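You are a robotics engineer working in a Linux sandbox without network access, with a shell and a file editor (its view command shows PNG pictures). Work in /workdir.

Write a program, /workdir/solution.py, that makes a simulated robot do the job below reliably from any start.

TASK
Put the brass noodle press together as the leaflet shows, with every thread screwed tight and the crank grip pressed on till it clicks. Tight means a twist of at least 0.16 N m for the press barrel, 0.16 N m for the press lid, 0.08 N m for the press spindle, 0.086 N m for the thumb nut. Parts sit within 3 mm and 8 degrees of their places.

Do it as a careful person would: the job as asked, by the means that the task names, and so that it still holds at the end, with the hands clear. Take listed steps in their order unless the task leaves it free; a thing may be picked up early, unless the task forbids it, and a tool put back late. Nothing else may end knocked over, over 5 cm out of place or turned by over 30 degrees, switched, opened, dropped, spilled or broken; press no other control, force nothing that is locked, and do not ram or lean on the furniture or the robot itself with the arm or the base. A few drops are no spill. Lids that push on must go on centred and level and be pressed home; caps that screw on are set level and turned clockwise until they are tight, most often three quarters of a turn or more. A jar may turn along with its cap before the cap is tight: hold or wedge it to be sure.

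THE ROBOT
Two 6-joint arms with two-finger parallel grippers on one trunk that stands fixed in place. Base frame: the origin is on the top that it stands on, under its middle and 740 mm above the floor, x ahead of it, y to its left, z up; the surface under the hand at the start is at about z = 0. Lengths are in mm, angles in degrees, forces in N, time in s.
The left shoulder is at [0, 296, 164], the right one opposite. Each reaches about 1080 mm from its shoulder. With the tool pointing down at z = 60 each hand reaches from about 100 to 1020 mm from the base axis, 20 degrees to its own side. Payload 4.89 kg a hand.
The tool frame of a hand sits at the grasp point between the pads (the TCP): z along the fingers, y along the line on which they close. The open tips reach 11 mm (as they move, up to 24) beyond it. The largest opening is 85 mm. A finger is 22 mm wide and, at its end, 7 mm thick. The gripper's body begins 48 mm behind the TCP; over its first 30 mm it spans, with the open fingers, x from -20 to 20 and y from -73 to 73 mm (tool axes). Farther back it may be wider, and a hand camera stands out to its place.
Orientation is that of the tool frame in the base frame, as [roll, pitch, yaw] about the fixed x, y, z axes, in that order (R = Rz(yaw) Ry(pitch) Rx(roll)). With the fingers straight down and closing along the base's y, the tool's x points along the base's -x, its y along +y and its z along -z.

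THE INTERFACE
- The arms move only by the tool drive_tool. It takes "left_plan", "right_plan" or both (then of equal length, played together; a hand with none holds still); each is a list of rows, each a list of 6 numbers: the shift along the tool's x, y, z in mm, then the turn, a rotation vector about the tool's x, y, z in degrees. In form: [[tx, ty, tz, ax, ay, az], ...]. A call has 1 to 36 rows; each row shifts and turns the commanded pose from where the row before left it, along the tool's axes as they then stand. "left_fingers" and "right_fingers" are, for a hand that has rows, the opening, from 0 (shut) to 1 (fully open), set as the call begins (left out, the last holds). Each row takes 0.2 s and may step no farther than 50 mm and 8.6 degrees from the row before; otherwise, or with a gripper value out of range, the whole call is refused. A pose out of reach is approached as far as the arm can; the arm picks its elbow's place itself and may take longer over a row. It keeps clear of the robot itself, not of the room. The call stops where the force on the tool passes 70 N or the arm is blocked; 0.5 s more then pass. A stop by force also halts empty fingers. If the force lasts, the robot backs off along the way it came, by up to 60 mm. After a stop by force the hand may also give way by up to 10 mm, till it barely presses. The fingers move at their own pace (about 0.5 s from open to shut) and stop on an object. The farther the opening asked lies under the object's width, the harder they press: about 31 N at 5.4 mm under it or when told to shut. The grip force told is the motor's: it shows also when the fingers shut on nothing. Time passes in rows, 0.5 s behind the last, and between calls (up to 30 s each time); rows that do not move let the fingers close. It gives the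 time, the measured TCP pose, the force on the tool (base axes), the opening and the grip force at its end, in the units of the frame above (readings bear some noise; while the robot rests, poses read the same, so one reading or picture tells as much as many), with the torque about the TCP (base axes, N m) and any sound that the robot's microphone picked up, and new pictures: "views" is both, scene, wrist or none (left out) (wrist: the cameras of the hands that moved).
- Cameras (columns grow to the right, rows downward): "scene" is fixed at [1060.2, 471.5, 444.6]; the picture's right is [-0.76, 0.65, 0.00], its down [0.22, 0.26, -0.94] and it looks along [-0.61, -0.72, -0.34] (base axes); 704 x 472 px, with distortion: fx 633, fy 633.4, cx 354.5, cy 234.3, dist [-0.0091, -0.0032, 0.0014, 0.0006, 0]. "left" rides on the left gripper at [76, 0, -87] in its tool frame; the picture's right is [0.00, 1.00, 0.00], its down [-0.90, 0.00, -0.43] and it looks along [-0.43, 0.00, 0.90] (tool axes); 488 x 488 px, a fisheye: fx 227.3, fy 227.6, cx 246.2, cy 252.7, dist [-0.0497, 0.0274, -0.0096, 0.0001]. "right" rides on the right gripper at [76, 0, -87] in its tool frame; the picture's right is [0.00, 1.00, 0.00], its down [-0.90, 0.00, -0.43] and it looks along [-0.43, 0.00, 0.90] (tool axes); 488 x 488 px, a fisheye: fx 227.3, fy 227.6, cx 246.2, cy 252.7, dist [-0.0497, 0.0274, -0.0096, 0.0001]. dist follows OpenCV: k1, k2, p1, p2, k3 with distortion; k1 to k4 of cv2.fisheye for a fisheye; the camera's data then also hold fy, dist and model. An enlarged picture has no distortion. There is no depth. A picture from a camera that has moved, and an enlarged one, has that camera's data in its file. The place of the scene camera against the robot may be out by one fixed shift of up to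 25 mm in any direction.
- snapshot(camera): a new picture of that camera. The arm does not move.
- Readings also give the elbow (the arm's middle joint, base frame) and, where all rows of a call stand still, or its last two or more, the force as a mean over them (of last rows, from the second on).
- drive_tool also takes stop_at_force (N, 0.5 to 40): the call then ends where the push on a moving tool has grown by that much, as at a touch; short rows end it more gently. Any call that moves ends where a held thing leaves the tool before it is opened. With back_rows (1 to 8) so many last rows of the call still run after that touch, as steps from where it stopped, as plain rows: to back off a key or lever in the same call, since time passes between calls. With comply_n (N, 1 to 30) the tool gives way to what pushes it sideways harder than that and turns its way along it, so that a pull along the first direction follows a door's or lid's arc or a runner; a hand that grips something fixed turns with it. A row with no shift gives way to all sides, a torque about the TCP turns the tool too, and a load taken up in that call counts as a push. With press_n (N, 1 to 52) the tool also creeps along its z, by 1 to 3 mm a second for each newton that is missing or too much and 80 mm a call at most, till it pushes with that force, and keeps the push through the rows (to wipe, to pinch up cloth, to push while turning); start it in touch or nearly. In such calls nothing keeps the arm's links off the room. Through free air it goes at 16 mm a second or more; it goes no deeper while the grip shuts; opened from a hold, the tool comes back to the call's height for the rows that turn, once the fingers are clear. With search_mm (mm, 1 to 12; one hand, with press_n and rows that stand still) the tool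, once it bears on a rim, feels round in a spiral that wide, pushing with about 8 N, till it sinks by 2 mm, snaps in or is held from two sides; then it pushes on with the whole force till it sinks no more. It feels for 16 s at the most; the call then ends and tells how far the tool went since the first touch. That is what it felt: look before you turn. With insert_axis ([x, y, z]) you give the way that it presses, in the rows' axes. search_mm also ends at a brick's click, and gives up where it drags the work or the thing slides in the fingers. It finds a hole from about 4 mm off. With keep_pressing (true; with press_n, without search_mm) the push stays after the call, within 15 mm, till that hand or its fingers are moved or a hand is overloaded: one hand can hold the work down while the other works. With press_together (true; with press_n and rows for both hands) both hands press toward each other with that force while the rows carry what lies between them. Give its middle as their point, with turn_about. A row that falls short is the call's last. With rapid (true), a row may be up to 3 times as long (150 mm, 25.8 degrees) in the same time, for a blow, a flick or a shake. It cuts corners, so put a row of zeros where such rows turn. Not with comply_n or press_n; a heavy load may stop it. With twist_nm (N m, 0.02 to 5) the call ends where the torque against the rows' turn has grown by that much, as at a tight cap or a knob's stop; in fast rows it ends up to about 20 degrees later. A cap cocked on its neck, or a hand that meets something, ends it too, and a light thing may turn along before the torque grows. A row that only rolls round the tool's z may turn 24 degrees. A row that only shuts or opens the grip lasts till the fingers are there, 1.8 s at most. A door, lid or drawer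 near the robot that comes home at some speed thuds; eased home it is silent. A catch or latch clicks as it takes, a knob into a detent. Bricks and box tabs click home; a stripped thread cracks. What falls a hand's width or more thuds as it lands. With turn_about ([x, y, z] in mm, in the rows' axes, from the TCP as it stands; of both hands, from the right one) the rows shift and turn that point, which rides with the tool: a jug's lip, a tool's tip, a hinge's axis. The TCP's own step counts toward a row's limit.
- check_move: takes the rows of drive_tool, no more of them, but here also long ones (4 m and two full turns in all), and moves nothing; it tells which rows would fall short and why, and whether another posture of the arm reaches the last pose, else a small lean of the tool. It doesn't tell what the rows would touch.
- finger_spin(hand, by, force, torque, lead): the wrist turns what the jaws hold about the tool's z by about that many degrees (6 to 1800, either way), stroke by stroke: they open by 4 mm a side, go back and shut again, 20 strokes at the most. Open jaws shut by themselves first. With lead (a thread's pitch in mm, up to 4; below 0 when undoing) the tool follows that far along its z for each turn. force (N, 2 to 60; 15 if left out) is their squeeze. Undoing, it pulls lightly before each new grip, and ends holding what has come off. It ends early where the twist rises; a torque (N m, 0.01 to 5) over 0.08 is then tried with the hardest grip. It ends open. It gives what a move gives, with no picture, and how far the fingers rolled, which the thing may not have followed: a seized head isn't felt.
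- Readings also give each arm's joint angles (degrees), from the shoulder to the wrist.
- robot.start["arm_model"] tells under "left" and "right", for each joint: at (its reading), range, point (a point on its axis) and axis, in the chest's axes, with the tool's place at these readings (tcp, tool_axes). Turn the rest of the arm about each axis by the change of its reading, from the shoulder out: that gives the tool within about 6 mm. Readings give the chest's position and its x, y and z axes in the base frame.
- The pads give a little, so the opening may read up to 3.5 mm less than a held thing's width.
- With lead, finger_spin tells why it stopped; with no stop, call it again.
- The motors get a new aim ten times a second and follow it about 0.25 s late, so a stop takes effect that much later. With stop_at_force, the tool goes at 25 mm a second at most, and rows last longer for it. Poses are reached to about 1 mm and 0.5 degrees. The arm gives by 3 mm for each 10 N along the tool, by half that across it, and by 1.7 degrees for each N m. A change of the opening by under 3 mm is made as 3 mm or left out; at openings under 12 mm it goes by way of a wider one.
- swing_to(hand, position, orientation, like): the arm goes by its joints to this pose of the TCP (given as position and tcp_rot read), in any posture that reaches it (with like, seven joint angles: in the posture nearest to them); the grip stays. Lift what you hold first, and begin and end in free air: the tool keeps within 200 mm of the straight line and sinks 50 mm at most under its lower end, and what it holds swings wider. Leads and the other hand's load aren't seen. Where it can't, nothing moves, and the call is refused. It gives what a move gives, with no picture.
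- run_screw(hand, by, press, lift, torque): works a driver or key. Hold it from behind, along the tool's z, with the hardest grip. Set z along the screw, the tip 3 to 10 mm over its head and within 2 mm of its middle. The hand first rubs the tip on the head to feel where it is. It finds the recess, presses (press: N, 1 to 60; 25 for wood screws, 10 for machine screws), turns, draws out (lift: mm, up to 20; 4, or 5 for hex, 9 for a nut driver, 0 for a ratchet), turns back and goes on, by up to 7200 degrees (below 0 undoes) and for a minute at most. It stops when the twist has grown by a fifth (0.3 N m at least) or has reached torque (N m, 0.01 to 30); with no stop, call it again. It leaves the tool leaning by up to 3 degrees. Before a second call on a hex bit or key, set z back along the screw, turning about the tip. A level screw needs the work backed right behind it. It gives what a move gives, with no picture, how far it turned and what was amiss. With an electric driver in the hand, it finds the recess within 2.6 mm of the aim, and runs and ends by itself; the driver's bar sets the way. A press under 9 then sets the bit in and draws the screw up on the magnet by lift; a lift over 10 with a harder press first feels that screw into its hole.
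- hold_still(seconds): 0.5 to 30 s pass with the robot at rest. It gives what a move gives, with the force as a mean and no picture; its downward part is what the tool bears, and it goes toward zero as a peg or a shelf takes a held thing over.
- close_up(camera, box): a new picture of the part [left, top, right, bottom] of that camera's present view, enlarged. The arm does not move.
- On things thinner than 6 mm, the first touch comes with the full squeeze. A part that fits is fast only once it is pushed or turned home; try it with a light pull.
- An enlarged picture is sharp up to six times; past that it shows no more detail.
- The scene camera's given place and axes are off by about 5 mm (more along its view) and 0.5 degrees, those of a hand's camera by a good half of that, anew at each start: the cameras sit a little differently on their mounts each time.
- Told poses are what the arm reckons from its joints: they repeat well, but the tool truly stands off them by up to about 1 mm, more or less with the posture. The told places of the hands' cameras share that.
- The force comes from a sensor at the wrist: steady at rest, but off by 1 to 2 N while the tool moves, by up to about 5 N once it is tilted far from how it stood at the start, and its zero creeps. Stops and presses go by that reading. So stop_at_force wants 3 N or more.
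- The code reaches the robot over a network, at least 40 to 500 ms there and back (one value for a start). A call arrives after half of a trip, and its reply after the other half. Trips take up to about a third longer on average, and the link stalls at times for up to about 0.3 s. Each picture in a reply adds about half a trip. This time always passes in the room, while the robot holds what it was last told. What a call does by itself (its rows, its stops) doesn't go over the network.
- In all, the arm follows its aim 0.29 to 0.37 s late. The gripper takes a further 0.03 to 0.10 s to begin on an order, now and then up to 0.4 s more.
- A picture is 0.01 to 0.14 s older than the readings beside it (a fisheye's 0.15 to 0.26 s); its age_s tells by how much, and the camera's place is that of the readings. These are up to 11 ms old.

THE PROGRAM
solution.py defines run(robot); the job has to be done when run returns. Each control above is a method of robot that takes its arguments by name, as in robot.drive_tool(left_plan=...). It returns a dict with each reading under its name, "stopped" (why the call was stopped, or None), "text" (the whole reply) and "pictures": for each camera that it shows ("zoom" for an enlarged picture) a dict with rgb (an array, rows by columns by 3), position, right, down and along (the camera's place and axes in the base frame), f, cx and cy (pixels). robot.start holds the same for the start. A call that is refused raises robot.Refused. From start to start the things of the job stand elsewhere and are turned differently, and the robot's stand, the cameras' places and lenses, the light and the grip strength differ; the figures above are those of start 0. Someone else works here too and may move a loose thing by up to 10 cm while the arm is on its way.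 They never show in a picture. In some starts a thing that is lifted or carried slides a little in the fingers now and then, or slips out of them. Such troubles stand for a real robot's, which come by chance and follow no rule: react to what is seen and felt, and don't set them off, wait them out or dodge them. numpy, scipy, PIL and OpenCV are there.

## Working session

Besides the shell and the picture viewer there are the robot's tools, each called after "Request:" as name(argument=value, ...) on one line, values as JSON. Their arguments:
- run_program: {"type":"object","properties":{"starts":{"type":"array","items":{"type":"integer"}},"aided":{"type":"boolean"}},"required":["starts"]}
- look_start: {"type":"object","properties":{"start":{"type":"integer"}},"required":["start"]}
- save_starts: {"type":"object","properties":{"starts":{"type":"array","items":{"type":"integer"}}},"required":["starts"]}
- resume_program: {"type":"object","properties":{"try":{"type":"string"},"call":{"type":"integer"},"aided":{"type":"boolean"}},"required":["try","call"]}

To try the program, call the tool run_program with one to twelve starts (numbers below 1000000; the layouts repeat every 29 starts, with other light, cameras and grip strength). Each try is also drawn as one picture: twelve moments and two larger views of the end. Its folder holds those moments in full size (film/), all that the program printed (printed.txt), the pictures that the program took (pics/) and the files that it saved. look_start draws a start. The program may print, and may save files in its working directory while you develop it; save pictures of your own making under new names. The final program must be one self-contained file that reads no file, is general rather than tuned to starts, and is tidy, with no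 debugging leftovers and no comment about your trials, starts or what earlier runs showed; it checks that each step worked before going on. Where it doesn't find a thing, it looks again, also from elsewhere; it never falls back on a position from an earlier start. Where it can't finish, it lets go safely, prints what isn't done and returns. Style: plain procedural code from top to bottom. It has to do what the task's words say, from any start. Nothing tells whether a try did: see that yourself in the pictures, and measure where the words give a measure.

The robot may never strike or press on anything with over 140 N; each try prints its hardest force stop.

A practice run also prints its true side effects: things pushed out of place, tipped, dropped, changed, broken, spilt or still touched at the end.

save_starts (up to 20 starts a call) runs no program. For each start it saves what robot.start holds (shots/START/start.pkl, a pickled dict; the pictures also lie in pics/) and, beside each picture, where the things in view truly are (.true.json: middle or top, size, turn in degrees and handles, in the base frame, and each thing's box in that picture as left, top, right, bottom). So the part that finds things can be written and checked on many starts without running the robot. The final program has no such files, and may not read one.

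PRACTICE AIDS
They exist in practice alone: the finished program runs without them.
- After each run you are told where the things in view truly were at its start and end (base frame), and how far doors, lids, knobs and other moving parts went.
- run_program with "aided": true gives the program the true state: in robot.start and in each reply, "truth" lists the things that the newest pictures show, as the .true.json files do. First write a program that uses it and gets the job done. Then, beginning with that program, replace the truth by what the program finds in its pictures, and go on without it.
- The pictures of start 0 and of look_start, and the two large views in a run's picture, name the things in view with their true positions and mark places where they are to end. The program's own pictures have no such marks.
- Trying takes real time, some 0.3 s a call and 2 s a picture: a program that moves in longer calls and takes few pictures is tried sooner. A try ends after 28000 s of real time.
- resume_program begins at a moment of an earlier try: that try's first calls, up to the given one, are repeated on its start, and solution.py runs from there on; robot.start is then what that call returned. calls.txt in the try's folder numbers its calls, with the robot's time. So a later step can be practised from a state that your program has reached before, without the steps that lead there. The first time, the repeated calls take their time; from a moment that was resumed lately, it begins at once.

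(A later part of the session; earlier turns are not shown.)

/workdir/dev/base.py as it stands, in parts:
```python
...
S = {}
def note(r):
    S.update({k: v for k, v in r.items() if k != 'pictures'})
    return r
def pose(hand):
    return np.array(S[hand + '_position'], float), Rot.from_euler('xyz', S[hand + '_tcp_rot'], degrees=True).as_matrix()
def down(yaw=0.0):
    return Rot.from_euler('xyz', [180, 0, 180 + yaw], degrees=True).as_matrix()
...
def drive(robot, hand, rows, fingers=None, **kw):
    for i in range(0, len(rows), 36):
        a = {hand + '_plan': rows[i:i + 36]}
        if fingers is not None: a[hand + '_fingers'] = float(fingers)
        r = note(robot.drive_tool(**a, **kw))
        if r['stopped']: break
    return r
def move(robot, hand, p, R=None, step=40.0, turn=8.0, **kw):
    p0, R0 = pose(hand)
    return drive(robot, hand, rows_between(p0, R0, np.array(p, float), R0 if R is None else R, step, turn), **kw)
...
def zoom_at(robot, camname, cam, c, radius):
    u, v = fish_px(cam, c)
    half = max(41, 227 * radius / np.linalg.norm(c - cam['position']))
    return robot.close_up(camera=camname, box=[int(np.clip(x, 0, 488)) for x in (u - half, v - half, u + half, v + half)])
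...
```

```bash
cd /workdir; d=$(ls -d runs/* | tail -1); echo $d; head -32 $d/printed.txt | cut -c1-200; ls $d/pics | tail -20
```

```text
runs/012_start0
grip t 636.7 p [565.3, -160.0, 218.1] rot [179.9, -0.4, -49.9] F [0.7, -0.4, 0.3] T [0.03, 0.09, 0.01] w 25.5 gf 30.9 j6 -116.3
turn t 642.5 p [565.1, -160.1, 217.8] rot [179.9, -0.2, -124.8] F [1.4, -0.6, -0.2] T [0.05, 0.19, 0.25] w 25.5 gf 31.2 j6 -41.5
   TRUE ('thumb nut', [565.0, -160.0, 196.0], 174.0, 0, [188.0, 204.0])
   TRUE ('press spindle', [565.0, -160.0, 170.0], -117.0, 0, [140.0, 199.0])
   TRUE ('press lid', [565.0, -160.0, 151.0], 75.0, 0, [137.0, 165.0])
   TRUE ('press barrel', [565.0, -160.0, 105.0], -148.0, 0, [62.0, 147.0])
   TRUE ('press stand', [565.0, -160.0, 40.0], 90.0, 0, [12.0, 68.0])
   creep j6 -36.9 Tz 0.27 25.5 []
   creep j6 -31.6 Tz 0.26 25.9 []
   creep j6 -26.6 Tz 0.2 25.9 []
   creep j6 -21.6 Tz 0.12 25.9 []
   creep j6 -16.6 Tz 0.07 25.5 []
   creep j6 -11.4 Tz 0.02 24.8 []
   creep j6 -6.9 Tz 0.28 24.8 []
   TRUE ('thumb nut', [565.0, -160.0, 196.0], 166.0, 0, [188.0, 204.0])
   TRUE ('press spindle', [565.0, -160.0, 170.0], -120.0, 0, [140.0, 199.0])
   TRUE ('press lid', [565.0, -160.0, 151.0], 72.0, 0, [137.0, 165.0])
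   TRUE ('press barrel', [565.0, -160.0, 105.0], -150.0, 0, [62.0, 147.0])
   TRUE ('press stand', [565.0, -160.0, 40.0], 89.0, 0, [12.0, 68.0])
   creep j6 -1.9 Tz 0.35 24.8 []
   creep j6 3.0 Tz 0.42 25.2 []
   creep j6 8.4 Tz 0.35 25.5 []
   creep j6 13.2 Tz 0.28 25.5 []
   creep j6 18.2 Tz 0.22 25.9 []
   creep j6 23.5 Tz 0.15 25.9 []
   creep j6 28.7 Tz 0.09 25.5 []
   TRUE ('thumb nut', [565.0, -160.0, 196.0], 157.0, 0, [188.0, 204.0])
   TRUE ('press spindle', [565.0, -160.0, 169.0], -122.0, 0, [140.0, 199.0])
   TRUE ('press lid', [565.0, -160.0, 151.0], 70.0, 0, [137.0, 165.0])
   TRUE ('press barrel', [565.0, -160.0, 105.0], -150.0, 0, [62.0, 147.0])
   TRUE ('press stand', [565.0, -160.0, 40.0], 89.0, 0, [12.0, 68.0])
   creep j6 33.5 Tz -0.03 25.2 []
385_zoom.json
385_zoom.png
387_right.json
387_right.png
388_zoom.json
388_zoom.png
393_scene.json
393_scene.png
401_scene.json
401_scene.png
409_scene.json
409_scene.png
417_scene.json
417_scene.png
425_scene.json
425_scene.png
```

```bash
cd /workdir; cat > dev/e9.py <<'EOF'
def keep(store, tag, r, key):
    c = dict(r['pictures'][key]); c['tag'] = tag; c['truth'] = r.get('truth')
    c['state'] = {k: v for k, v in S.items() if k.startswith(('left_', 'right_'))}
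    store.append(c)
    return c
def run(robot):
    note(robot.start)
    store = []
    T = {t['name']: t for t in S['truth']}
    hand = 'right'
    move(robot, 'left', [450, 420, 350], down())
    b = T['tambi press work board']; a = np.radians(b['yaw'])
    ex = np.array([np.cos(a), np.sin(a), 0]); ey = np.array([-np.sin(a), np.cos(a), 0]); by = b['yaw'] - 90
    c = np.array(b['centre'][:2] + [0])
    for u in (-250, -85, 85, 250):
        move(robot, hand, c + u * ex - 70 * ey + [0, 0, 270], down(by))
        cam = keep(store, 'survey', note(robot.snapshot(camera=hand)), hand)
        keep(store, 'surveyzoom', note(robot.close_up(camera=hand, box=[126, 45, 366, 285])), 'zoom')
    A = np.array(T['press stand']['centre'][:2])
    for z, yaw in ((200, 0), (200, 120), (112, 120), (112, 0), (112, -120), (200, -120)):
        move(robot, hand, np.r_[A, z], down(yaw), turn=8.5)
        p, R = pose(hand)
        cam = dict(cam, position=p + R @ [76, 0, -87], right=R @ [0, 1, 0], down=R @ [-0.9, 0, -0.43], along=R @ [-0.43, 0, 0.9])
        keep(store, 'stand', note(zoom_at(robot, hand, cam, np.r_[A, 64], 52)), 'zoom')
    pickle.dump(store, open('store.pkl', 'wb'))
    move(robot, hand, np.r_[A, 200], down())
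    for tag, rows, n in (('still', [[0] * 6], 2), ('x+0.2', [[0.2, 0, 0, 0, 0, 0]], 5), ('z+1', [[0, 0, 1, 0, 0, 0]], 5), ('z+10', [[0, 0, 10, 0, 0, 0]], 4), ('z-10x', [[0, 0, -1, 0, 0, 0]] * 10, 4), ('rz5', [[0, 0, 0, 0, 0, 5]], 4), ('rx.2', [[0, 0, 0, 0.2, 0, 0]], 3)):
        for i in range(n):
            r = drive(robot, hand, rows)
            print(tag, r['t'], r['right_position'], r['right_tcp_rot'], r['right_wrist_force'], r['right_wrist_torque'])
EOF
cat dev/base.py dev/e9.py > solution.py
```

```text
(no output)
```

Request:
run_program(starts=[1,3,8,12], aided=true)

```text
start 1: the program ran to its end; ended at 63 s after 53 calls; force stops 0; side effects: none; picture: runs/013_start1/film.png
truly, at the start (base frame, mm): noodle die middle [552.0, -29.0, 20.0], turned 73.0 degrees; press piston middle [567.0, -265.0, 42.0], turned 93.0 degrees; press crank middle [635.0, 31.0, 36.0], turned 90.0 degrees; press barrel middle [432.0, -442.0, 55.0], turned 79.0 degrees; press lid middle [569.0, -491.0, 26.0], turned 97.0 degrees; press spindle middle [620.0, -276.0, 42.0], turned -27.0 degrees; thumb nut middle [567.0, 50.0, 20.0], turned -69.0 degrees; crank grip middle [509.0, 42.0, 32.0], turned -95.0 degrees; press stand middle [565.0, -160.0, 40.0], turned 90.0 degrees; tambi press leaflet middle [228.0, -124.0, 133.0], turned 91.0 degrees; maize cup middle [280.0, -680.0, 168.0], turned -90.0 degrees; tambi press work board middle [555.0, -160.0, 20.0], turned 90.0 degrees
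truly, at the end (base frame, mm): noodle die middle [552.0, -29.0, 20.0], turned 73.0 degrees; press piston middle [567.0, -265.0, 42.0], turned 93.0 degrees; press crank middle [635.0, 31.0, 36.0], turned 90.0 degrees; press barrel middle [432.0, -442.0, 55.0], turned 79.0 degrees; press lid middle [569.0, -491.0, 26.0], turned 97.0 degrees; press spindle middle [620.0, -276.0, 42.0], turned -27.0 degrees; thumb nut middle [567.0, 50.0, 20.0], turned -69.0 degrees; crank grip middle [509.0, 42.0, 32.0], turned -95.0 degrees; press stand middle [565.0, -160.0, 40.0], turned 90.0 degrees; tambi press work board middle [555.0, -160.0, 20.0], turned 90.0 degrees; tambi press leaflet middle [228.0, -124.0, 133.0], turned 91.0 degrees
still 31.6 [565.0, -160.6, 200.1] [-179.9, 0.1, 179.9] [0.5, 0.6, -0.5] [-0.08, 0.07, -0.01]
still 32.5 [565.0, -160.6, 200.1] [-179.9, 0.1, 179.9] [0.3, 0.6, -0.3] [-0.08, 0.05, -0.02]
x+0.2 33.4 [565.0, -160.6, 200.1] [-179.9, 0.1, 179.9] [0.4, 0.5, -0.4] [-0.07, 0.06, -0.02]
x+0.2 34.3 [565.0, -160.6, 200.1] [-179.9, 0.1, 179.9] [0.3, 0.5, -0.3] [-0.08, 0.05, -0.01]
x+0.2 35.2 [564.0, -160.0, 199.9] [-179.9, 0.1, 179.9] [0.2, 0.7, -0.4] [-0.09, 0.03, -0.01]
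x+0.2 36.1 [564.0, -160.0, 199.9] [-179.9, 0.1, 179.9] [0.2, 0.5, -0.2] [-0.08, 0.03, -0.01]
x+0.2 37.0 [564.0, -160.0, 199.9] [-179.9, 0.1, 179.9] [0.3, 0.6, -0.4] [-0.07, 0.04, -0.01]
z+1 37.9 [563.9, -159.9, 198.9] [-179.9, 0.1, 179.9] [0.1, 1.0, 0.1] [-0.13, 0.01, 0.0]
z+1 38.8 [564.2, -160.1, 198.1] [-179.9, 0.1, 179.9] [0.3, 0.3, 0.3] [-0.04, 0.04, 0.01]
z+1 39.7 [564.2, -160.2, 196.8] [-179.9, 0.1, 179.9] [0.0, 0.7, -0.1] [-0.09, 0.01, 0.01]
z+1 40.7 [564.2, -160.0, 195.7] [-179.9, 0.1, 179.9] [0.0, 0.4, 0.1] [-0.05, 0.0, 0.01]
z+1 41.6 [564.1, -160.1, 194.8] [-179.9, 0.1, 179.9] [0.1, 0.6, 0.3] [-0.09, 0.01, 0.01]
z+10 42.5 [564.1, -160.2, 184.9] [-179.9, 0.1, 179.9] [0.0, 0.8, 0.9] [-0.1, 0.01, 0.01]
z+10 43.4 [564.3, -160.2, 174.7] [-179.9, 0.1, 179.9] [0.5, 0.4, 0.5] [-0.06, 0.08, 0.02]
z+10 44.3 [564.0, -160.2, 164.8] [-179.9, 0.1, 179.9] [-0.1, 0.1, 0.6] [-0.01, -0.01, 0.01]
z+10 45.2 [563.8, -160.4, 154.7] [-179.9, 0.0, 179.9] [0.2, 0.4, 0.6] [-0.05, 0.03, 0.01]
z-10x 47.9 [563.9, -160.3, 164.6] [-179.9, 0.1, 179.9] [-0.1, 0.5, -0.4] [-0.08, 0.0, -0.01]
z-10x 50.6 [563.5, -160.5, 175.1] [-179.9, 0.1, 179.9] [0.0, 0.3, -0.2] [-0.03, 0.01, -0.01]
z-10x 53.3 [563.5, -160.2, 184.4] [-179.9, 0.1, 179.9] [0.0, 0.6, 0.3] [-0.1, 0.01, -0.01]
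z-10x 56.0 [563.2, -160.6, 194.4] [-179.9, 0.1, 179.9] [0.3, 0.2, -0.1] [-0.03, 0.05, -0.02]
rz5 56.9 [563.2, -160.6, 194.4] [-179.9, 0.1, 174.9] [0.3, 0.5, -0.6] [-0.06, 0.04, -0.02]
rz5 57.8 [563.3, -160.6, 194.3] [-179.9, 0.1, 170.0] [0.7, 1.0, 0.5] [-0.13, 0.12, -0.01]
rz5 58.7 [563.3, -160.6, 194.4] [180.0, 0.1, 165.1] [0.5, 0.6, 0.4] [-0.07, 0.07, -0.02]
rz5 59.6 [563.3, -160.6, 194.3] [-180.0, 0.1, 160.2] [0.1, 0.6, 0.1] [-0.1, 0.02, -0.01]
rx.2 60.5 [563.3, -160.6, 194.3] [-180.0, 0.1, 160.2] [0.1, 0.5, 0.0] [-0.06, 0.02, -0.02]
rx.2 61.6 [563.7, -160.4, 195.1] [-179.5, 0.0, 160.2] [0.6, 0.4, 0.3] [-0.05, 0.1, -0.01]
rx.2 62.5 [563.8, -160.5, 194.7] [-179.5, 0.0, 160.2] [0.4, 0.9, 0.4] [-0.12, 0.07, -0.01]

start 3: the program ran to its end; ended at 71 s after 53 calls; force stops 0; side effects: none; picture: runs/013_start3/film.png
truly, at the start (base frame, mm): noodle die middle [402.0, -228.0, 20.0], turned -162.0 degrees; press piston middle [724.0, -361.0, 42.0], turned -167.0 degrees; press crank middle [635.0, 31.0, 36.0], turned 90.0 degrees; press barrel middle [643.0, -295.0, 55.0], turned -77.0 degrees; press lid middle [478.0, -418.0, 26.0], turned -134.0 degrees; press spindle middle [436.0, 125.0, 42.0], turned -166.0 degrees; thumb nut middle [598.0, 112.0, 20.0], turned 3.0 degrees; crank grip middle [581.0, 1.0, 32.0], turned 90.0 degrees; tambi press leaflet middle [215.0, -136.0, 133.0], turned 83.0 degrees; press stand middle [565.0, -160.0, 40.0], turned 90.0 degrees; tambi press work board middle [555.0, -160.0, 20.0], turned 90.0 degrees; maize cup middle [280.0, -680.0, 168.0], turned -90.0 degrees
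truly, at the end (base frame, mm): noodle die middle [402.0, -228.0, 20.0], turned -162.0 degrees; press piston middle [724.0, -361.0, 42.0], turned -167.0 degrees; press crank middle [635.0, 31.0, 36.0], turned 90.0 degrees; press barrel middle [643.0, -295.0, 55.0], turned -77.0 degrees; press lid middle [478.0, -418.0, 26.0], turned -134.0 degrees; press spindle middle [436.0, 125.0, 42.0], turned -166.0 degrees; thumb nut middle [598.0, 112.0, 20.0], turned 3.0 degrees; crank grip middle [581.0, 1.0, 32.0], turned 90.0 degrees; press stand middle [565.0, -160.0, 40.0], turned 90.0 degrees; tambi press work board middle [555.0, -160.0, 20.0], turned 90.0 degrees; tambi press leaflet middle [226.0, -139.0, 133.0], turned 85.0 degrees
still 36.8 [565.1, -160.2, 199.5] [-179.8, 0.0, -179.9] [-0.2, -0.3, -0.2] [0.04, 0.0, 0.0]
still 37.8 [565.1, -160.2, 199.5] [-179.8, 0.0, -179.9] [-0.3, -0.2, -0.3] [0.02, -0.03, 0.0]
x+0.2 38.9 [565.1, -160.2, 199.5] [-179.8, 0.0, -179.9] [-0.2, -0.3, -0.6] [0.04, -0.01, 0.0]
x+0.2 39.9 [564.3, -160.0, 199.6] [-179.8, 0.0, -179.9] [-0.2, -0.4, 0.0] [0.06, -0.02, 0.01]
x+0.2 41.0 [564.3, -160.0, 199.6] [-179.8, 0.0, -179.9] [-0.4, -0.1, -0.1] [0.01, -0.05, 0.0]
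x+0.2 42.0 [564.3, -160.0, 199.7] [-179.8, 0.0, -179.9] [-0.3, -0.1, -0.3] [0.0, -0.04, 0.0]
x+0.2 43.1 [564.3, -160.0, 199.7] [-179.8, 0.0, -179.9] [-0.1, -0.2, -0.3] [0.02, -0.01, 0.01]
z+1 44.1 [564.5, -160.0, 198.6] [-179.8, 0.0, -179.9] [0.0, -0.2, -0.1] [0.04, 0.01, 0.0]
z+1 45.1 [564.4, -159.8, 197.6] [-179.8, 0.0, -179.9] [0.1, 0.0, 0.0] [0.01, 0.03, -0.01]
z+1 46.2 [564.3, -159.9, 196.6] [-179.8, 0.0, -179.9] [0.1, 0.0, 0.1] [0.01, 0.03, 0.0]
z+1 47.2 [564.4, -159.9, 195.5] [-179.8, 0.0, -179.9] [-0.1, -0.2, 0.0] [0.04, -0.01, 0.0]
z+1 48.3 [564.3, -160.0, 194.3] [-179.8, 0.0, -179.9] [0.0, 0.2, 0.4] [-0.01, 0.01, 0.0]
z+10 49.3 [564.5, -160.1, 185.1] [-179.8, 0.0, -179.9] [-0.2, 0.0, 0.3] [0.0, -0.01, -0.01]
z+10 50.4 [563.8, -160.7, 174.8] [-179.8, 0.0, -179.9] [-0.2, 0.0, 0.5] [0.01, -0.03, 0.0]
z+10 51.4 [564.1, -160.8, 164.9] [-179.8, 0.0, -179.9] [0.0, 0.2, 0.5] [-0.01, 0.01, 0.02]
z+10 52.4 [563.9, -160.9, 155.0] [-179.7, 0.0, -179.9] [-0.2, 0.1, 0.4] [0.0, -0.02, 0.0]
z-10x 55.3 [564.1, -160.9, 164.4] [-179.8, 0.0, -179.9] [-0.4, -0.2, -0.4] [0.01, -0.04, -0.01]
z-10x 58.1 [564.6, -160.4, 174.8] [-179.8, 0.0, -179.9] [0.0, 0.0, -0.2] [0.0, 0.02, -0.01]
z-10x 61.0 [564.0, -160.6, 185.1] [-179.8, 0.0, -179.9] [-0.4, -0.1, -0.6] [0.01, -0.05, -0.01]
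z-10x 63.8 [564.4, -160.4, 195.1] [-179.8, 0.0, -179.9] [0.0, 0.6, -0.5] [-0.07, 0.02, 0.01]
rz5 64.9 [564.4, -160.4, 195.0] [-179.8, 0.0, 175.1] [-0.1, -0.1, -0.4] [0.02, 0.0, -0.01]
rz5 65.9 [564.4, -160.4, 195.0] [-179.8, 0.0, 169.9] [-0.3, 0.4, -0.6] [-0.05, -0.02, -0.01]
rz5 67.0 [564.4, -160.4, 194.9] [-179.8, 0.0, 164.9] [-0.2, 0.0, -0.3] [-0.01, 0.0, -0.02]
rz5 68.0 [564.4, -160.4, 194.9] [-179.8, 0.0, 160.0] [-0.1, -0.1, -0.4] [0.0, 0.0, 0.0]
rx.2 69.0 [564.4, -160.4, 194.9] [-179.8, 0.0, 159.9] [0.0, 0.1, -0.1] [-0.04, 0.01, 0.01]
rx.2 70.1 [564.6, -160.4, 194.9] [-179.3, -0.1, 159.9] [0.0, 0.3, -0.2] [-0.05, 0.03, 0.01]
rx.2 71.1 [564.5, -160.4, 194.9] [-179.3, -0.1, 159.9] [0.0, 0.1, -0.3] [-0.02, 0.02, 0.0]

start 8: the program ran to its end; ended at 65 s after 53 calls; force stops 0; side effects: none; picture: runs/013_start8/film.png
truly, at the start (base frame, mm): noodle die middle [430.0, -156.0, 20.0], turned -148.0 degrees; press piston middle [447.0, -321.0, 42.0], turned -22.0 degrees; press crank middle [635.0, 31.0, 36.0], turned 90.0 degrees; press barrel middle [689.0, -124.0, 55.0], turned 48.0 degrees; press lid middle [450.0, -465.0, 26.0], turned 168.0 degrees; press spindle middle [526.0, 207.0, 30.0], turned -174.0 degrees; thumb nut middle [573.0, 79.0, 20.0], turned 6.0 degrees; crank grip middle [518.0, 49.0, 32.0], turned 74.0 degrees; press stand middle [565.0, -160.0, 40.0], turned 90.0 degrees; tambi press work board middle [555.0, -160.0, 20.0], turned 90.0 degrees; tambi press leaflet middle [257.0, -106.0, 133.0], turned 90.0 degrees; maize cup middle [280.0, -680.0, 168.0], turned -90.0 degrees
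truly, at the end (base frame, mm): noodle die middle [430.0, -156.0, 20.0], turned -148.0 degrees; press piston middle [447.0, -321.0, 42.0], turned -22.0 degrees; press crank middle [635.0, 31.0, 36.0], turned 90.0 degrees; press barrel middle [689.0, -124.0, 55.0], turned 48.0 degrees; press lid middle [450.0, -465.0, 26.0], turned 168.0 degrees; press spindle middle [526.0, 207.0, 30.0], turned -174.0 degrees; thumb nut middle [573.0, 79.0, 20.0], turned 6.0 degrees; crank grip middle [518.0, 49.0, 32.0], turned 74.0 degrees; press stand middle [565.0, -160.0, 40.0], turned 90.0 degrees; tambi press work board middle [555.0, -160.0, 20.0], turned 90.0 degrees; tambi press leaflet middle [257.0, -106.0, 133.0], turned 90.0 degrees
still 33.0 [565.1, -159.8, 198.7] [179.9, 0.2, 179.8] [0.2, -0.4, 0.3] [0.06, 0.03, 0.0]
still 33.9 [565.0, -159.8, 198.7] [179.9, 0.2, 179.8] [0.6, -0.5, 0.5] [0.08, 0.08, -0.01]
x+0.2 34.9 [565.0, -159.8, 198.7] [179.9, 0.2, 179.8] [0.3, -0.4, 0.5] [0.06, 0.05, -0.01]
x+0.2 35.8 [565.1, -159.8, 198.7] [179.9, 0.2, 179.8] [0.4, -0.6, 0.5] [0.1, 0.07, -0.02]
x+0.2 36.8 [564.0, -159.4, 198.7] [179.9, 0.2, 179.8] [0.0, -0.4, 0.4] [0.06, 0.01, -0.01]
x+0.2 37.7 [564.0, -159.5, 198.8] [179.9, 0.2, 179.8] [0.0, -0.5, 0.5] [0.08, 0.01, -0.01]
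x+0.2 38.7 [564.0, -159.5, 198.8] [179.9, 0.2, 179.8] [-0.1, -0.5, 0.5] [0.08, 0.0, 0.0]
z+1 39.6 [563.7, -160.5, 197.7] [179.9, 0.2, 179.8] [-0.3, -0.7, 0.5] [0.11, -0.04, 0.0]
z+1 40.6 [563.6, -160.3, 196.8] [179.9, 0.2, 179.8] [-0.2, -0.6, 0.6] [0.09, -0.03, 0.0]
z+1 41.5 [563.6, -160.2, 195.5] [179.9, 0.2, 179.8] [0.2, -0.5, 0.4] [0.08, 0.03, -0.01]
z+1 42.5 [563.8, -160.3, 194.5] [179.9, 0.2, 179.8] [0.1, -0.6, 0.5] [0.09, 0.02, 0.01]
z+1 43.5 [563.7, -160.2, 193.4] [179.9, 0.2, 179.8] [0.1, -0.7, 0.7] [0.11, 0.02, 0.0]
z+10 44.4 [563.9, -160.2, 183.8] [179.9, 0.1, 179.8] [-0.1, -0.8, 0.4] [0.12, -0.01, -0.01]
z+10 45.4 [564.1, -160.3, 173.5] [179.9, 0.1, 179.8] [0.0, 0.0, 0.3] [0.02, 0.0, -0.01]
z+10 46.3 [564.1, -160.2, 164.2] [179.9, 0.2, 179.8] [-0.4, -0.7, 1.0] [0.1, -0.06, 0.01]
z+10 47.3 [563.9, -160.3, 153.5] [179.9, 0.1, 179.8] [0.0, -0.6, 0.1] [0.09, 0.0, 0.0]
z-10x 50.0 [564.1, -160.3, 163.4] [179.9, 0.2, 179.8] [-0.1, -0.5, -0.2] [0.07, -0.01, -0.02]
z-10x 52.8 [563.7, -160.6, 173.8] [179.9, 0.2, 179.8] [0.3, -0.3, 0.3] [0.05, 0.06, -0.01]
z-10x 55.5 [563.9, -160.3, 183.9] [179.9, 0.2, 179.8] [-0.3, -0.3, 0.1] [0.04, -0.03, -0.01]
z-10x 58.3 [563.4, -160.7, 193.7] [179.9, 0.2, 179.8] [-0.3, -0.3, 0.0] [0.04, -0.04, -0.01]
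rz5 59.2 [563.5, -160.7, 193.7] [179.9, 0.2, 175.0] [0.5, -0.4, 0.2] [0.08, 0.08, -0.02]
rz5 60.2 [563.5, -160.7, 193.6] [179.9, 0.1, 170.3] [-0.2, -0.2, 0.2] [0.02, -0.01, -0.01]
rz5 61.1 [563.5, -160.7, 193.6] [179.9, 0.1, 165.1] [0.2, -0.3, -0.1] [0.05, 0.05, -0.01]
rz5 62.1 [563.5, -160.7, 193.5] [179.9, 0.1, 160.0] [-0.4, -0.5, 0.3] [0.08, -0.05, -0.02]
rx.2 63.0 [563.5, -160.7, 193.5] [179.9, 0.1, 159.9] [0.1, -0.5, 0.4] [0.07, 0.02, -0.01]
rx.2 64.0 [563.5, -160.7, 193.5] [-179.6, 0.1, 159.9] [-0.3, -0.1, 0.3] [0.02, -0.04, -0.01]
rx.2 65.0 [563.5, -160.6, 193.5] [-179.6, 0.1, 159.9] [-0.6, -0.1, 0.4] [0.0, -0.08, 0.0]

start 12: the program ran to its end; ended at 61 s after 53 calls; force stops 0; side effects: none; picture: runs/013_start12/film.png
truly, at the start (base frame, mm): noodle die middle [552.0, -184.0, 20.0], turned 46.0 degrees; press piston middle [785.0, -147.0, 42.0], turned 48.0 degrees; press crank middle [427.0, 118.0, 36.0], turned 135.0 degrees; press barrel middle [542.0, 97.0, 55.0], turned -103.0 degrees; press lid middle [689.0, -93.0, 26.0], turned 90.0 degrees; press spindle middle [350.0, -110.0, 42.0], turned -100.0 degrees; thumb nut middle [362.0, 64.0, 20.0], turned 177.0 degrees; crank grip middle [341.0, 13.0, 32.0], turned -165.0 degrees; tambi press leaflet middle [296.0, -326.0, 133.0], turned 130.0 degrees; press stand middle [513.0, -67.0, 40.0], turned 135.0 degrees; tambi press work board middle [506.0, -74.0, 20.0], turned 135.0 degrees
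truly, at the end (base frame, mm): noodle die middle [552.0, -184.0, 20.0], turned 46.0 degrees; press piston middle [785.0, -147.0, 42.0], turned 48.0 degrees; press crank middle [427.0, 118.0, 36.0], turned 135.0 degrees; press barrel middle [542.0, 97.0, 55.0], turned -103.0 degrees; press lid middle [689.0, -93.0, 26.0], turned 90.0 degrees; press spindle middle [350.0, -110.0, 42.0], turned -100.0 degrees; thumb nut middle [362.0, 64.0, 20.0], turned 177.0 degrees; crank grip middle [341.0, 13.0, 32.0], turned -165.0 degrees; press stand middle [513.0, -67.0, 40.0], turned 135.0 degrees; tambi press work board middle [506.0, -74.0, 20.0], turned 135.0 degrees; tambi press leaflet middle [296.0, -326.0, 133.0], turned 130.0 degrees
still 30.8 [512.6, -67.3, 200.0] [179.8, -0.1, -179.8] [-0.1, 0.3, 0.0] [-0.06, -0.03, 0.0]
still 31.7 [512.6, -67.3, 200.0] [179.8, -0.1, -179.8] [0.1, 0.2, -0.1] [-0.04, 0.0, 0.0]
x+0.2 32.6 [512.6, -67.3, 200.0] [179.8, -0.1, -179.8] [-0.3, 0.6, 0.0] [-0.11, -0.05, 0.0]
x+0.2 33.5 [512.6, -67.3, 200.0] [179.8, -0.1, -179.8] [0.0, 0.2, 0.3] [-0.05, -0.02, 0.0]
x+0.2 34.4 [512.6, -67.3, 200.0] [179.8, -0.1, -179.8] [-0.1, 0.5, -0.1] [-0.09, -0.03, -0.01]
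x+0.2 35.2 [511.3, -67.4, 199.9] [179.8, -0.1, -179.8] [0.4, 0.6, 0.2] [-0.11, 0.02, 0.02]
x+0.2 36.1 [511.3, -67.4, 199.8] [179.8, -0.1, -179.8] [0.6, 0.9, 0.1] [-0.14, 0.04, 0.01]
z+1 37.0 [511.5, -67.5, 198.8] [179.8, -0.1, -179.8] [0.4, 0.8, 0.5] [-0.11, 0.03, 0.01]
z+1 37.8 [511.2, -67.5, 198.0] [179.8, -0.1, -179.8] [0.1, 0.9, 0.2] [-0.11, -0.01, 0.0]
z+1 38.7 [511.3, -67.6, 196.6] [179.8, -0.1, -179.8] [0.0, 0.4, 0.3] [-0.07, -0.02, 0.0]
z+1 39.6 [511.3, -67.6, 196.6] [179.8, -0.1, -179.8] [0.2, 0.5, 0.6] [-0.08, 0.01, 0.0]
z+1 40.5 [511.2, -67.6, 195.7] [179.8, -0.1, -179.8] [-0.2, 0.5, 0.6] [-0.06, -0.04, 0.0]
z+10 41.3 [511.4, -67.6, 185.3] [179.8, -0.1, -179.8] [-0.2, 0.5, 0.6] [-0.08, -0.05, 0.02]
z+10 42.2 [511.5, -67.4, 174.9] [179.8, -0.1, -179.8] [-0.2, 0.2, 0.3] [-0.04, -0.04, 0.03]
z+10 43.1 [511.6, -67.5, 164.9] [179.8, -0.1, -179.8] [0.4, 0.5, 0.7] [-0.05, 0.06, 0.01]
z+10 44.0 [511.6, -67.4, 154.7] [179.8, -0.1, -179.8] [0.2, -0.1, 0.0] [0.03, 0.02, 0.01]
z-10x 46.6 [511.5, -67.4, 164.8] [179.8, -0.1, -179.8] [0.1, -0.1, 0.2] [0.01, 0.01, -0.01]
z-10x 49.3 [511.5, -67.6, 175.1] [179.8, -0.1, -179.8] [0.1, 0.4, 0.4] [-0.07, 0.0, 0.0]
z-10x 52.0 [511.3, -67.7, 185.1] [179.8, -0.1, -179.8] [-0.2, 0.4, 0.1] [-0.06, -0.03, 0.0]
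z-10x 54.7 [511.2, -67.5, 195.2] [179.8, -0.1, -179.8] [-0.1, 0.7, 0.4] [-0.12, -0.02, 0.0]
rz5 55.5 [511.2, -67.5, 195.1] [179.8, -0.1, 174.9] [-0.2, 0.4, 0.3] [-0.07, -0.06, -0.01]
rz5 56.4 [511.3, -67.5, 195.0] [-179.7, -0.3, 170.0] [-0.1, 0.3, 0.2] [-0.04, -0.04, 0.01]
rz5 57.3 [511.1, -67.4, 195.0] [180.0, -0.2, 165.2] [0.1, 0.3, 0.0] [-0.05, 0.01, -0.01]
rz5 58.2 [511.2, -67.5, 195.0] [-180.0, -0.2, 159.9] [0.4, 0.6, 0.1] [-0.1, 0.06, 0.01]
rx.2 59.0 [511.2, -67.5, 195.0] [-180.0, -0.2, 159.9] [-0.1, 0.7, 0.2] [-0.1, -0.01, 0.02]
rx.2 59.9 [511.2, -67.4, 194.9] [-179.5, -0.3, 159.9] [-0.1, 0.6, 0.0] [-0.07, -0.02, 0.02]
rx.2 60.8 [511.2, -67.4, 194.9] [-179.5, -0.3, 159.9] [-0.1, 0.4, 0.1] [-0.06, -0.02, 0.02]
```

```bash
cd /workdir; ls -l --time-style=full-iso runs/*/printed.txt | tail -4; for d in $(ls -d runs/* | tail -4 | head -2); do echo $d; cat $d/printed.txt; done; d=$(ls -d runs/* | tail -1); ls $d $d/pics
```

```text
-rw-r--r-- 1 agent agent  2457 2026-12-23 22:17:37.811491894 +0000 runs/013_start1/printed.txt
-rw-r--r-- 1 agent agent  2450 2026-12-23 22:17:28.041872901 +0000 runs/013_start12/printed.txt
-rw-r--r-- 1 agent agent  2482 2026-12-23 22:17:45.606157559 +0000 runs/013_start3/printed.txt
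-rw-r--r-- 1 agent agent  2436 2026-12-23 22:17:39.185873308 +0000 runs/013_start8/printed.txt
runs/013_start1
still 31.6 [565.0, -160.6, 200.1] [-179.9, 0.1, 179.9] [0.5, 0.6, -0.5] [-0.08, 0.07, -0.01]
still 32.5 [565.0, -160.6, 200.1] [-179.9, 0.1, 179.9] [0.3, 0.6, -0.3] [-0.08, 0.05, -0.02]
x+0.2 33.4 [565.0, -160.6, 200.1] [-179.9, 0.1, 179.9] [0.4, 0.5, -0.4] [-0.07, 0.06, -0.02]
x+0.2 34.3 [565.0, -160.6, 200.1] [-179.9, 0.1, 179.9] [0.3, 0.5, -0.3] [-0.08, 0.05, -0.01]
x+0.2 35.2 [564.0, -160.0, 199.9] [-179.9, 0.1, 179.9] [0.2, 0.7, -0.4] [-0.09, 0.03, -0.01]
x+0.2 36.1 [564.0, -160.0, 199.9] [-179.9, 0.1, 179.9] [0.2, 0.5, -0.2] [-0.08, 0.03, -0.01]
x+0.2 37.0 [564.0, -160.0, 199.9] [-179.9, 0.1, 179.9] [0.3, 0.6, -0.4] [-0.07, 0.04, -0.01]
z+1 37.9 [563.9, -159.9, 198.9] [-179.9, 0.1, 179.9] [0.1, 1.0, 0.1] [-0.13, 0.01, 0.0]
z+1 38.8 [564.2, -160.1, 198.1] [-179.9, 0.1, 179.9] [0.3, 0.3, 0.3] [-0.04, 0.04, 0.01]
z+1 39.7 [564.2, -160.2, 196.8] [-179.9, 0.1, 179.9] [0.0, 0.7, -0.1] [-0.09, 0.01, 0.01]
z+1 40.7 [564.2, -160.0, 195.7] [-179.9, 0.1, 179.9] [0.0, 0.4, 0.1] [-0.05, 0.0, 0.01]
z+1 41.6 [564.1, -160.1, 194.8] [-179.9, 0.1, 179.9] [0.1, 0.6, 0.3] [-0.09, 0.01, 0.01]
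z+10 42.5 [564.1, -160.2, 184.9] [-179.9, 0.1, 179.9] [0.0, 0.8, 0.9] [-0.1, 0.01, 0.01]
z+10 43.4 [564.3, -160.2, 174.7] [-179.9, 0.1, 179.9] [0.5, 0.4, 0.5] [-0.06, 0.08, 0.02]
z+10 44.3 [564.0, -160.2, 164.8] [-179.9, 0.1, 179.9] [-0.1, 0.1, 0.6] [-0.01, -0.01, 0.01]
z+10 45.2 [563.8, -160.4, 154.7] [-179.9, 0.0, 179.9] [0.2, 0.4, 0.6] [-0.05, 0.03, 0.01]
z-10x 47.9 [563.9, -160.3, 164.6] [-179.9, 0.1, 179.9] [-0.1, 0.5, -0.4] [-0.08, 0.0, -0.01]
z-10x 50.6 [563.5, -160.5, 175.1] [-179.9, 0.1, 179.9] [0.0, 0.3, -0.2] [-0.03, 0.01, -0.01]
z-10x 53.3 [563.5, -160.2, 184.4] [-179.9, 0.1, 179.9] [0.0, 0.6, 0.3] [-0.1, 0.01, -0.01]
z-10x 56.0 [563.2, -160.6, 194.4] [-179.9, 0.1, 179.9] [0.3, 0.2, -0.1] [-0.03, 0.05, -0.02]
rz5 56.9 [563.2, -160.6, 194.4] [-179.9, 0.1, 174.9] [0.3, 0.5, -0.6] [-0.06, 0.04, -0.02]
rz5 57.8 [563.3, -160.6, 194.3] [-179.9, 0.1, 170.0] [0.7, 1.0, 0.5] [-0.13, 0.12, -0.01]
rz5 58.7 [563.3, -160.6, 194.4] [180.0, 0.1, 165.1] [0.5, 0.6, 0.4] [-0.07, 0.07, -0.02]
rz5 59.6 [563.3, -160.6, 194.3] [-180.0, 0.1, 160.2] [0.1, 0.6, 0.1] [-0.1, 0.02, -0.01]
rx.2 60.5 [563.3, -160.6, 194.3] [-180.0, 0.1, 160.2] [0.1, 0.5, 0.0] [-0.06, 0.02, -0.02]
rx.2 61.6 [563.7, -160.4, 195.1] [-179.5, 0.0, 160.2] [0.6, 0.4, 0.3] [-0.05, 0.1, -0.01]
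rx.2 62.5 [563.8, -160.5, 194.7] [-179.5, 0.0, 160.2] [0.4, 0.9, 0.4] [-0.12, 0.07, -0.01]
runs/013_start12
still 30.8 [512.6, -67.3, 200.0] [179.8, -0.1, -179.8] [-0.1, 0.3, 0.0] [-0.06, -0.03, 0.0]
still 31.7 [512.6, -67.3, 200.0] [179.8, -0.1, -179.8] [0.1, 0.2, -0.1] [-0.04, 0.0, 0.0]
x+0.2 32.6 [512.6, -67.3, 200.0] [179.8, -0.1, -179.8] [-0.3, 0.6, 0.0] [-0.11, -0.05, 0.0]
x+0.2 33.5 [512.6, -67.3, 200.0] [179.8, -0.1, -179.8] [0.0, 0.2, 0.3] [-0.05, -0.02, 0.0]
x+0.2 34.4 [512.6, -67.3, 200.0] [179.8, -0.1, -179.8] [-0.1, 0.5, -0.1] [-0.09, -0.03, -0.01]
x+0.2 35.2 [511.3, -67.4, 199.9] [179.8, -0.1, -179.8] [0.4, 0.6, 0.2] [-0.11, 0.02, 0.02]
x+0.2 36.1 [511.3, -67.4, 199.8] [179.8, -0.1, -179.8] [0.6, 0.9, 0.1] [-0.14, 0.04, 0.01]
z+1 37.0 [511.5, -67.5, 198.8] [179.8, -0.1, -179.8] [0.4, 0.8, 0.5] [-0.11, 0.03, 0.01]
z+1 37.8 [511.2, -67.5, 198.0] [179.8, -0.1, -179.8] [0.1, 0.9, 0.2] [-0.11, -0.01, 0.0]
z+1 38.7 [511.3, -67.6, 196.6] [179.8, -0.1, -179.8] [0.0, 0.4, 0.3] [-0.07, -0.02, 0.0]
z+1 39.6 [511.3, -67.6, 196.6] [179.8, -0.1, -179.8] [0.2, 0.5, 0.6] [-0.08, 0.01, 0.0]
z+1 40.5 [511.2, -67.6, 195.7] [179.8, -0.1, -179.8] [-0.2, 0.5, 0.6] [-0.06, -0.04, 0.0]
z+10 41.3 [511.4, -67.6, 185.3] [179.8, -0.1, -179.8] [-0.2, 0.5, 0.6] [-0.08, -0.05, 0.02]
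z+10 42.2 [511.5, -67.4, 174.9] [179.8, -0.1, -179.8] [-0.2, 0.2, 0.3] [-0.04, -0.04, 0.03]
z+10 43.1 [511.6, -67.5, 164.9] [179.8, -0.1, -179.8] [0.4, 0.5, 0.7] [-0.05, 0.06, 0.01]
z+10 44.0 [511.6, -67.4, 154.7] [179.8, -0.1, -179.8] [0.2, -0.1, 0.0] [0.03, 0.02, 0.01]
z-10x 46.6 [511.5, -67.4, 164.8] [179.8, -0.1, -179.8] [0.1, -0.1, 0.2] [0.01, 0.01, -0.01]
z-10x 49.3 [511.5, -67.6, 175.1] [179.8, -0.1, -179.8] [0.1, 0.4, 0.4] [-0.07, 0.0, 0.0]
z-10x 52.0 [511.3, -67.7, 185.1] [179.8, -0.1, -179.8] [-0.2, 0.4, 0.1] [-0.06, -0.03, 0.0]
z-10x 54.7 [511.2, -67.5, 195.2] [179.8, -0.1, -179.8] [-0.1, 0.7, 0.4] [-0.12, -0.02, 0.0]
rz5 55.5 [511.2, -67.5, 195.1] [179.8, -0.1, 174.9] [-0.2, 0.4, 0.3] [-0.07, -0.06, -0.01]
rz5 56.4 [511.3, -67.5, 195.0] [-179.7, -0.3, 170.0] [-0.1, 0.3, 0.2] [-0.04, -0.04, 0.01]
rz5 57.3 [511.1, -67.4, 195.0] [180.0, -0.2, 165.2] [0.1, 0.3, 0.0] [-0.05, 0.01, -0.01]
rz5 58.2 [511.2, -67.5, 195.0] [-180.0, -0.2, 159.9] [0.4, 0.6, 0.1] [-0.1, 0.06, 0.01]
rx.2 59.0 [511.2, -67.5, 195.0] [-180.0, -0.2, 159.9] [-0.1, 0.7, 0.2] [-0.1, -0.01, 0.02]
rx.2 59.9 [511.2, -67.4, 194.9] [-179.5, -0.3, 159.9] [-0.1, 0.6, 0.0] [-0.07, -0.02, 0.02]
rx.2 60.8 [511.2, -67.4, 194.9] [-179.5, -0.3, 159.9] [-0.1, 0.4, 0.1] [-0.06, -0.02, 0.02]
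runs/013_start8:
calls.txt
film
film.png
pics
printed.txt
solution.py
store.pkl

runs/013_start8/pics:
000_left.json
000_left.png
000_right.json
000_right.png
000_scene.json
000_scene.png
003_right.json
003_right.png
004_zoom.json
004_zoom.png
007_right.json
007_right.png
008_zoom.json
008_zoom.png
010_right.json
010_right.png
011_zoom.json
011_zoom.png
013_right.json
013_right.png
014_zoom.json
014_zoom.png
017_zoom.json
017_zoom.png
019_zoom.json
019_zoom.png
022_zoom.json
022_zoom.png
024_zoom.json
024_zoom.png
027_zoom.json
027_zoom.png
029_zoom.json
029_zoom.png
```

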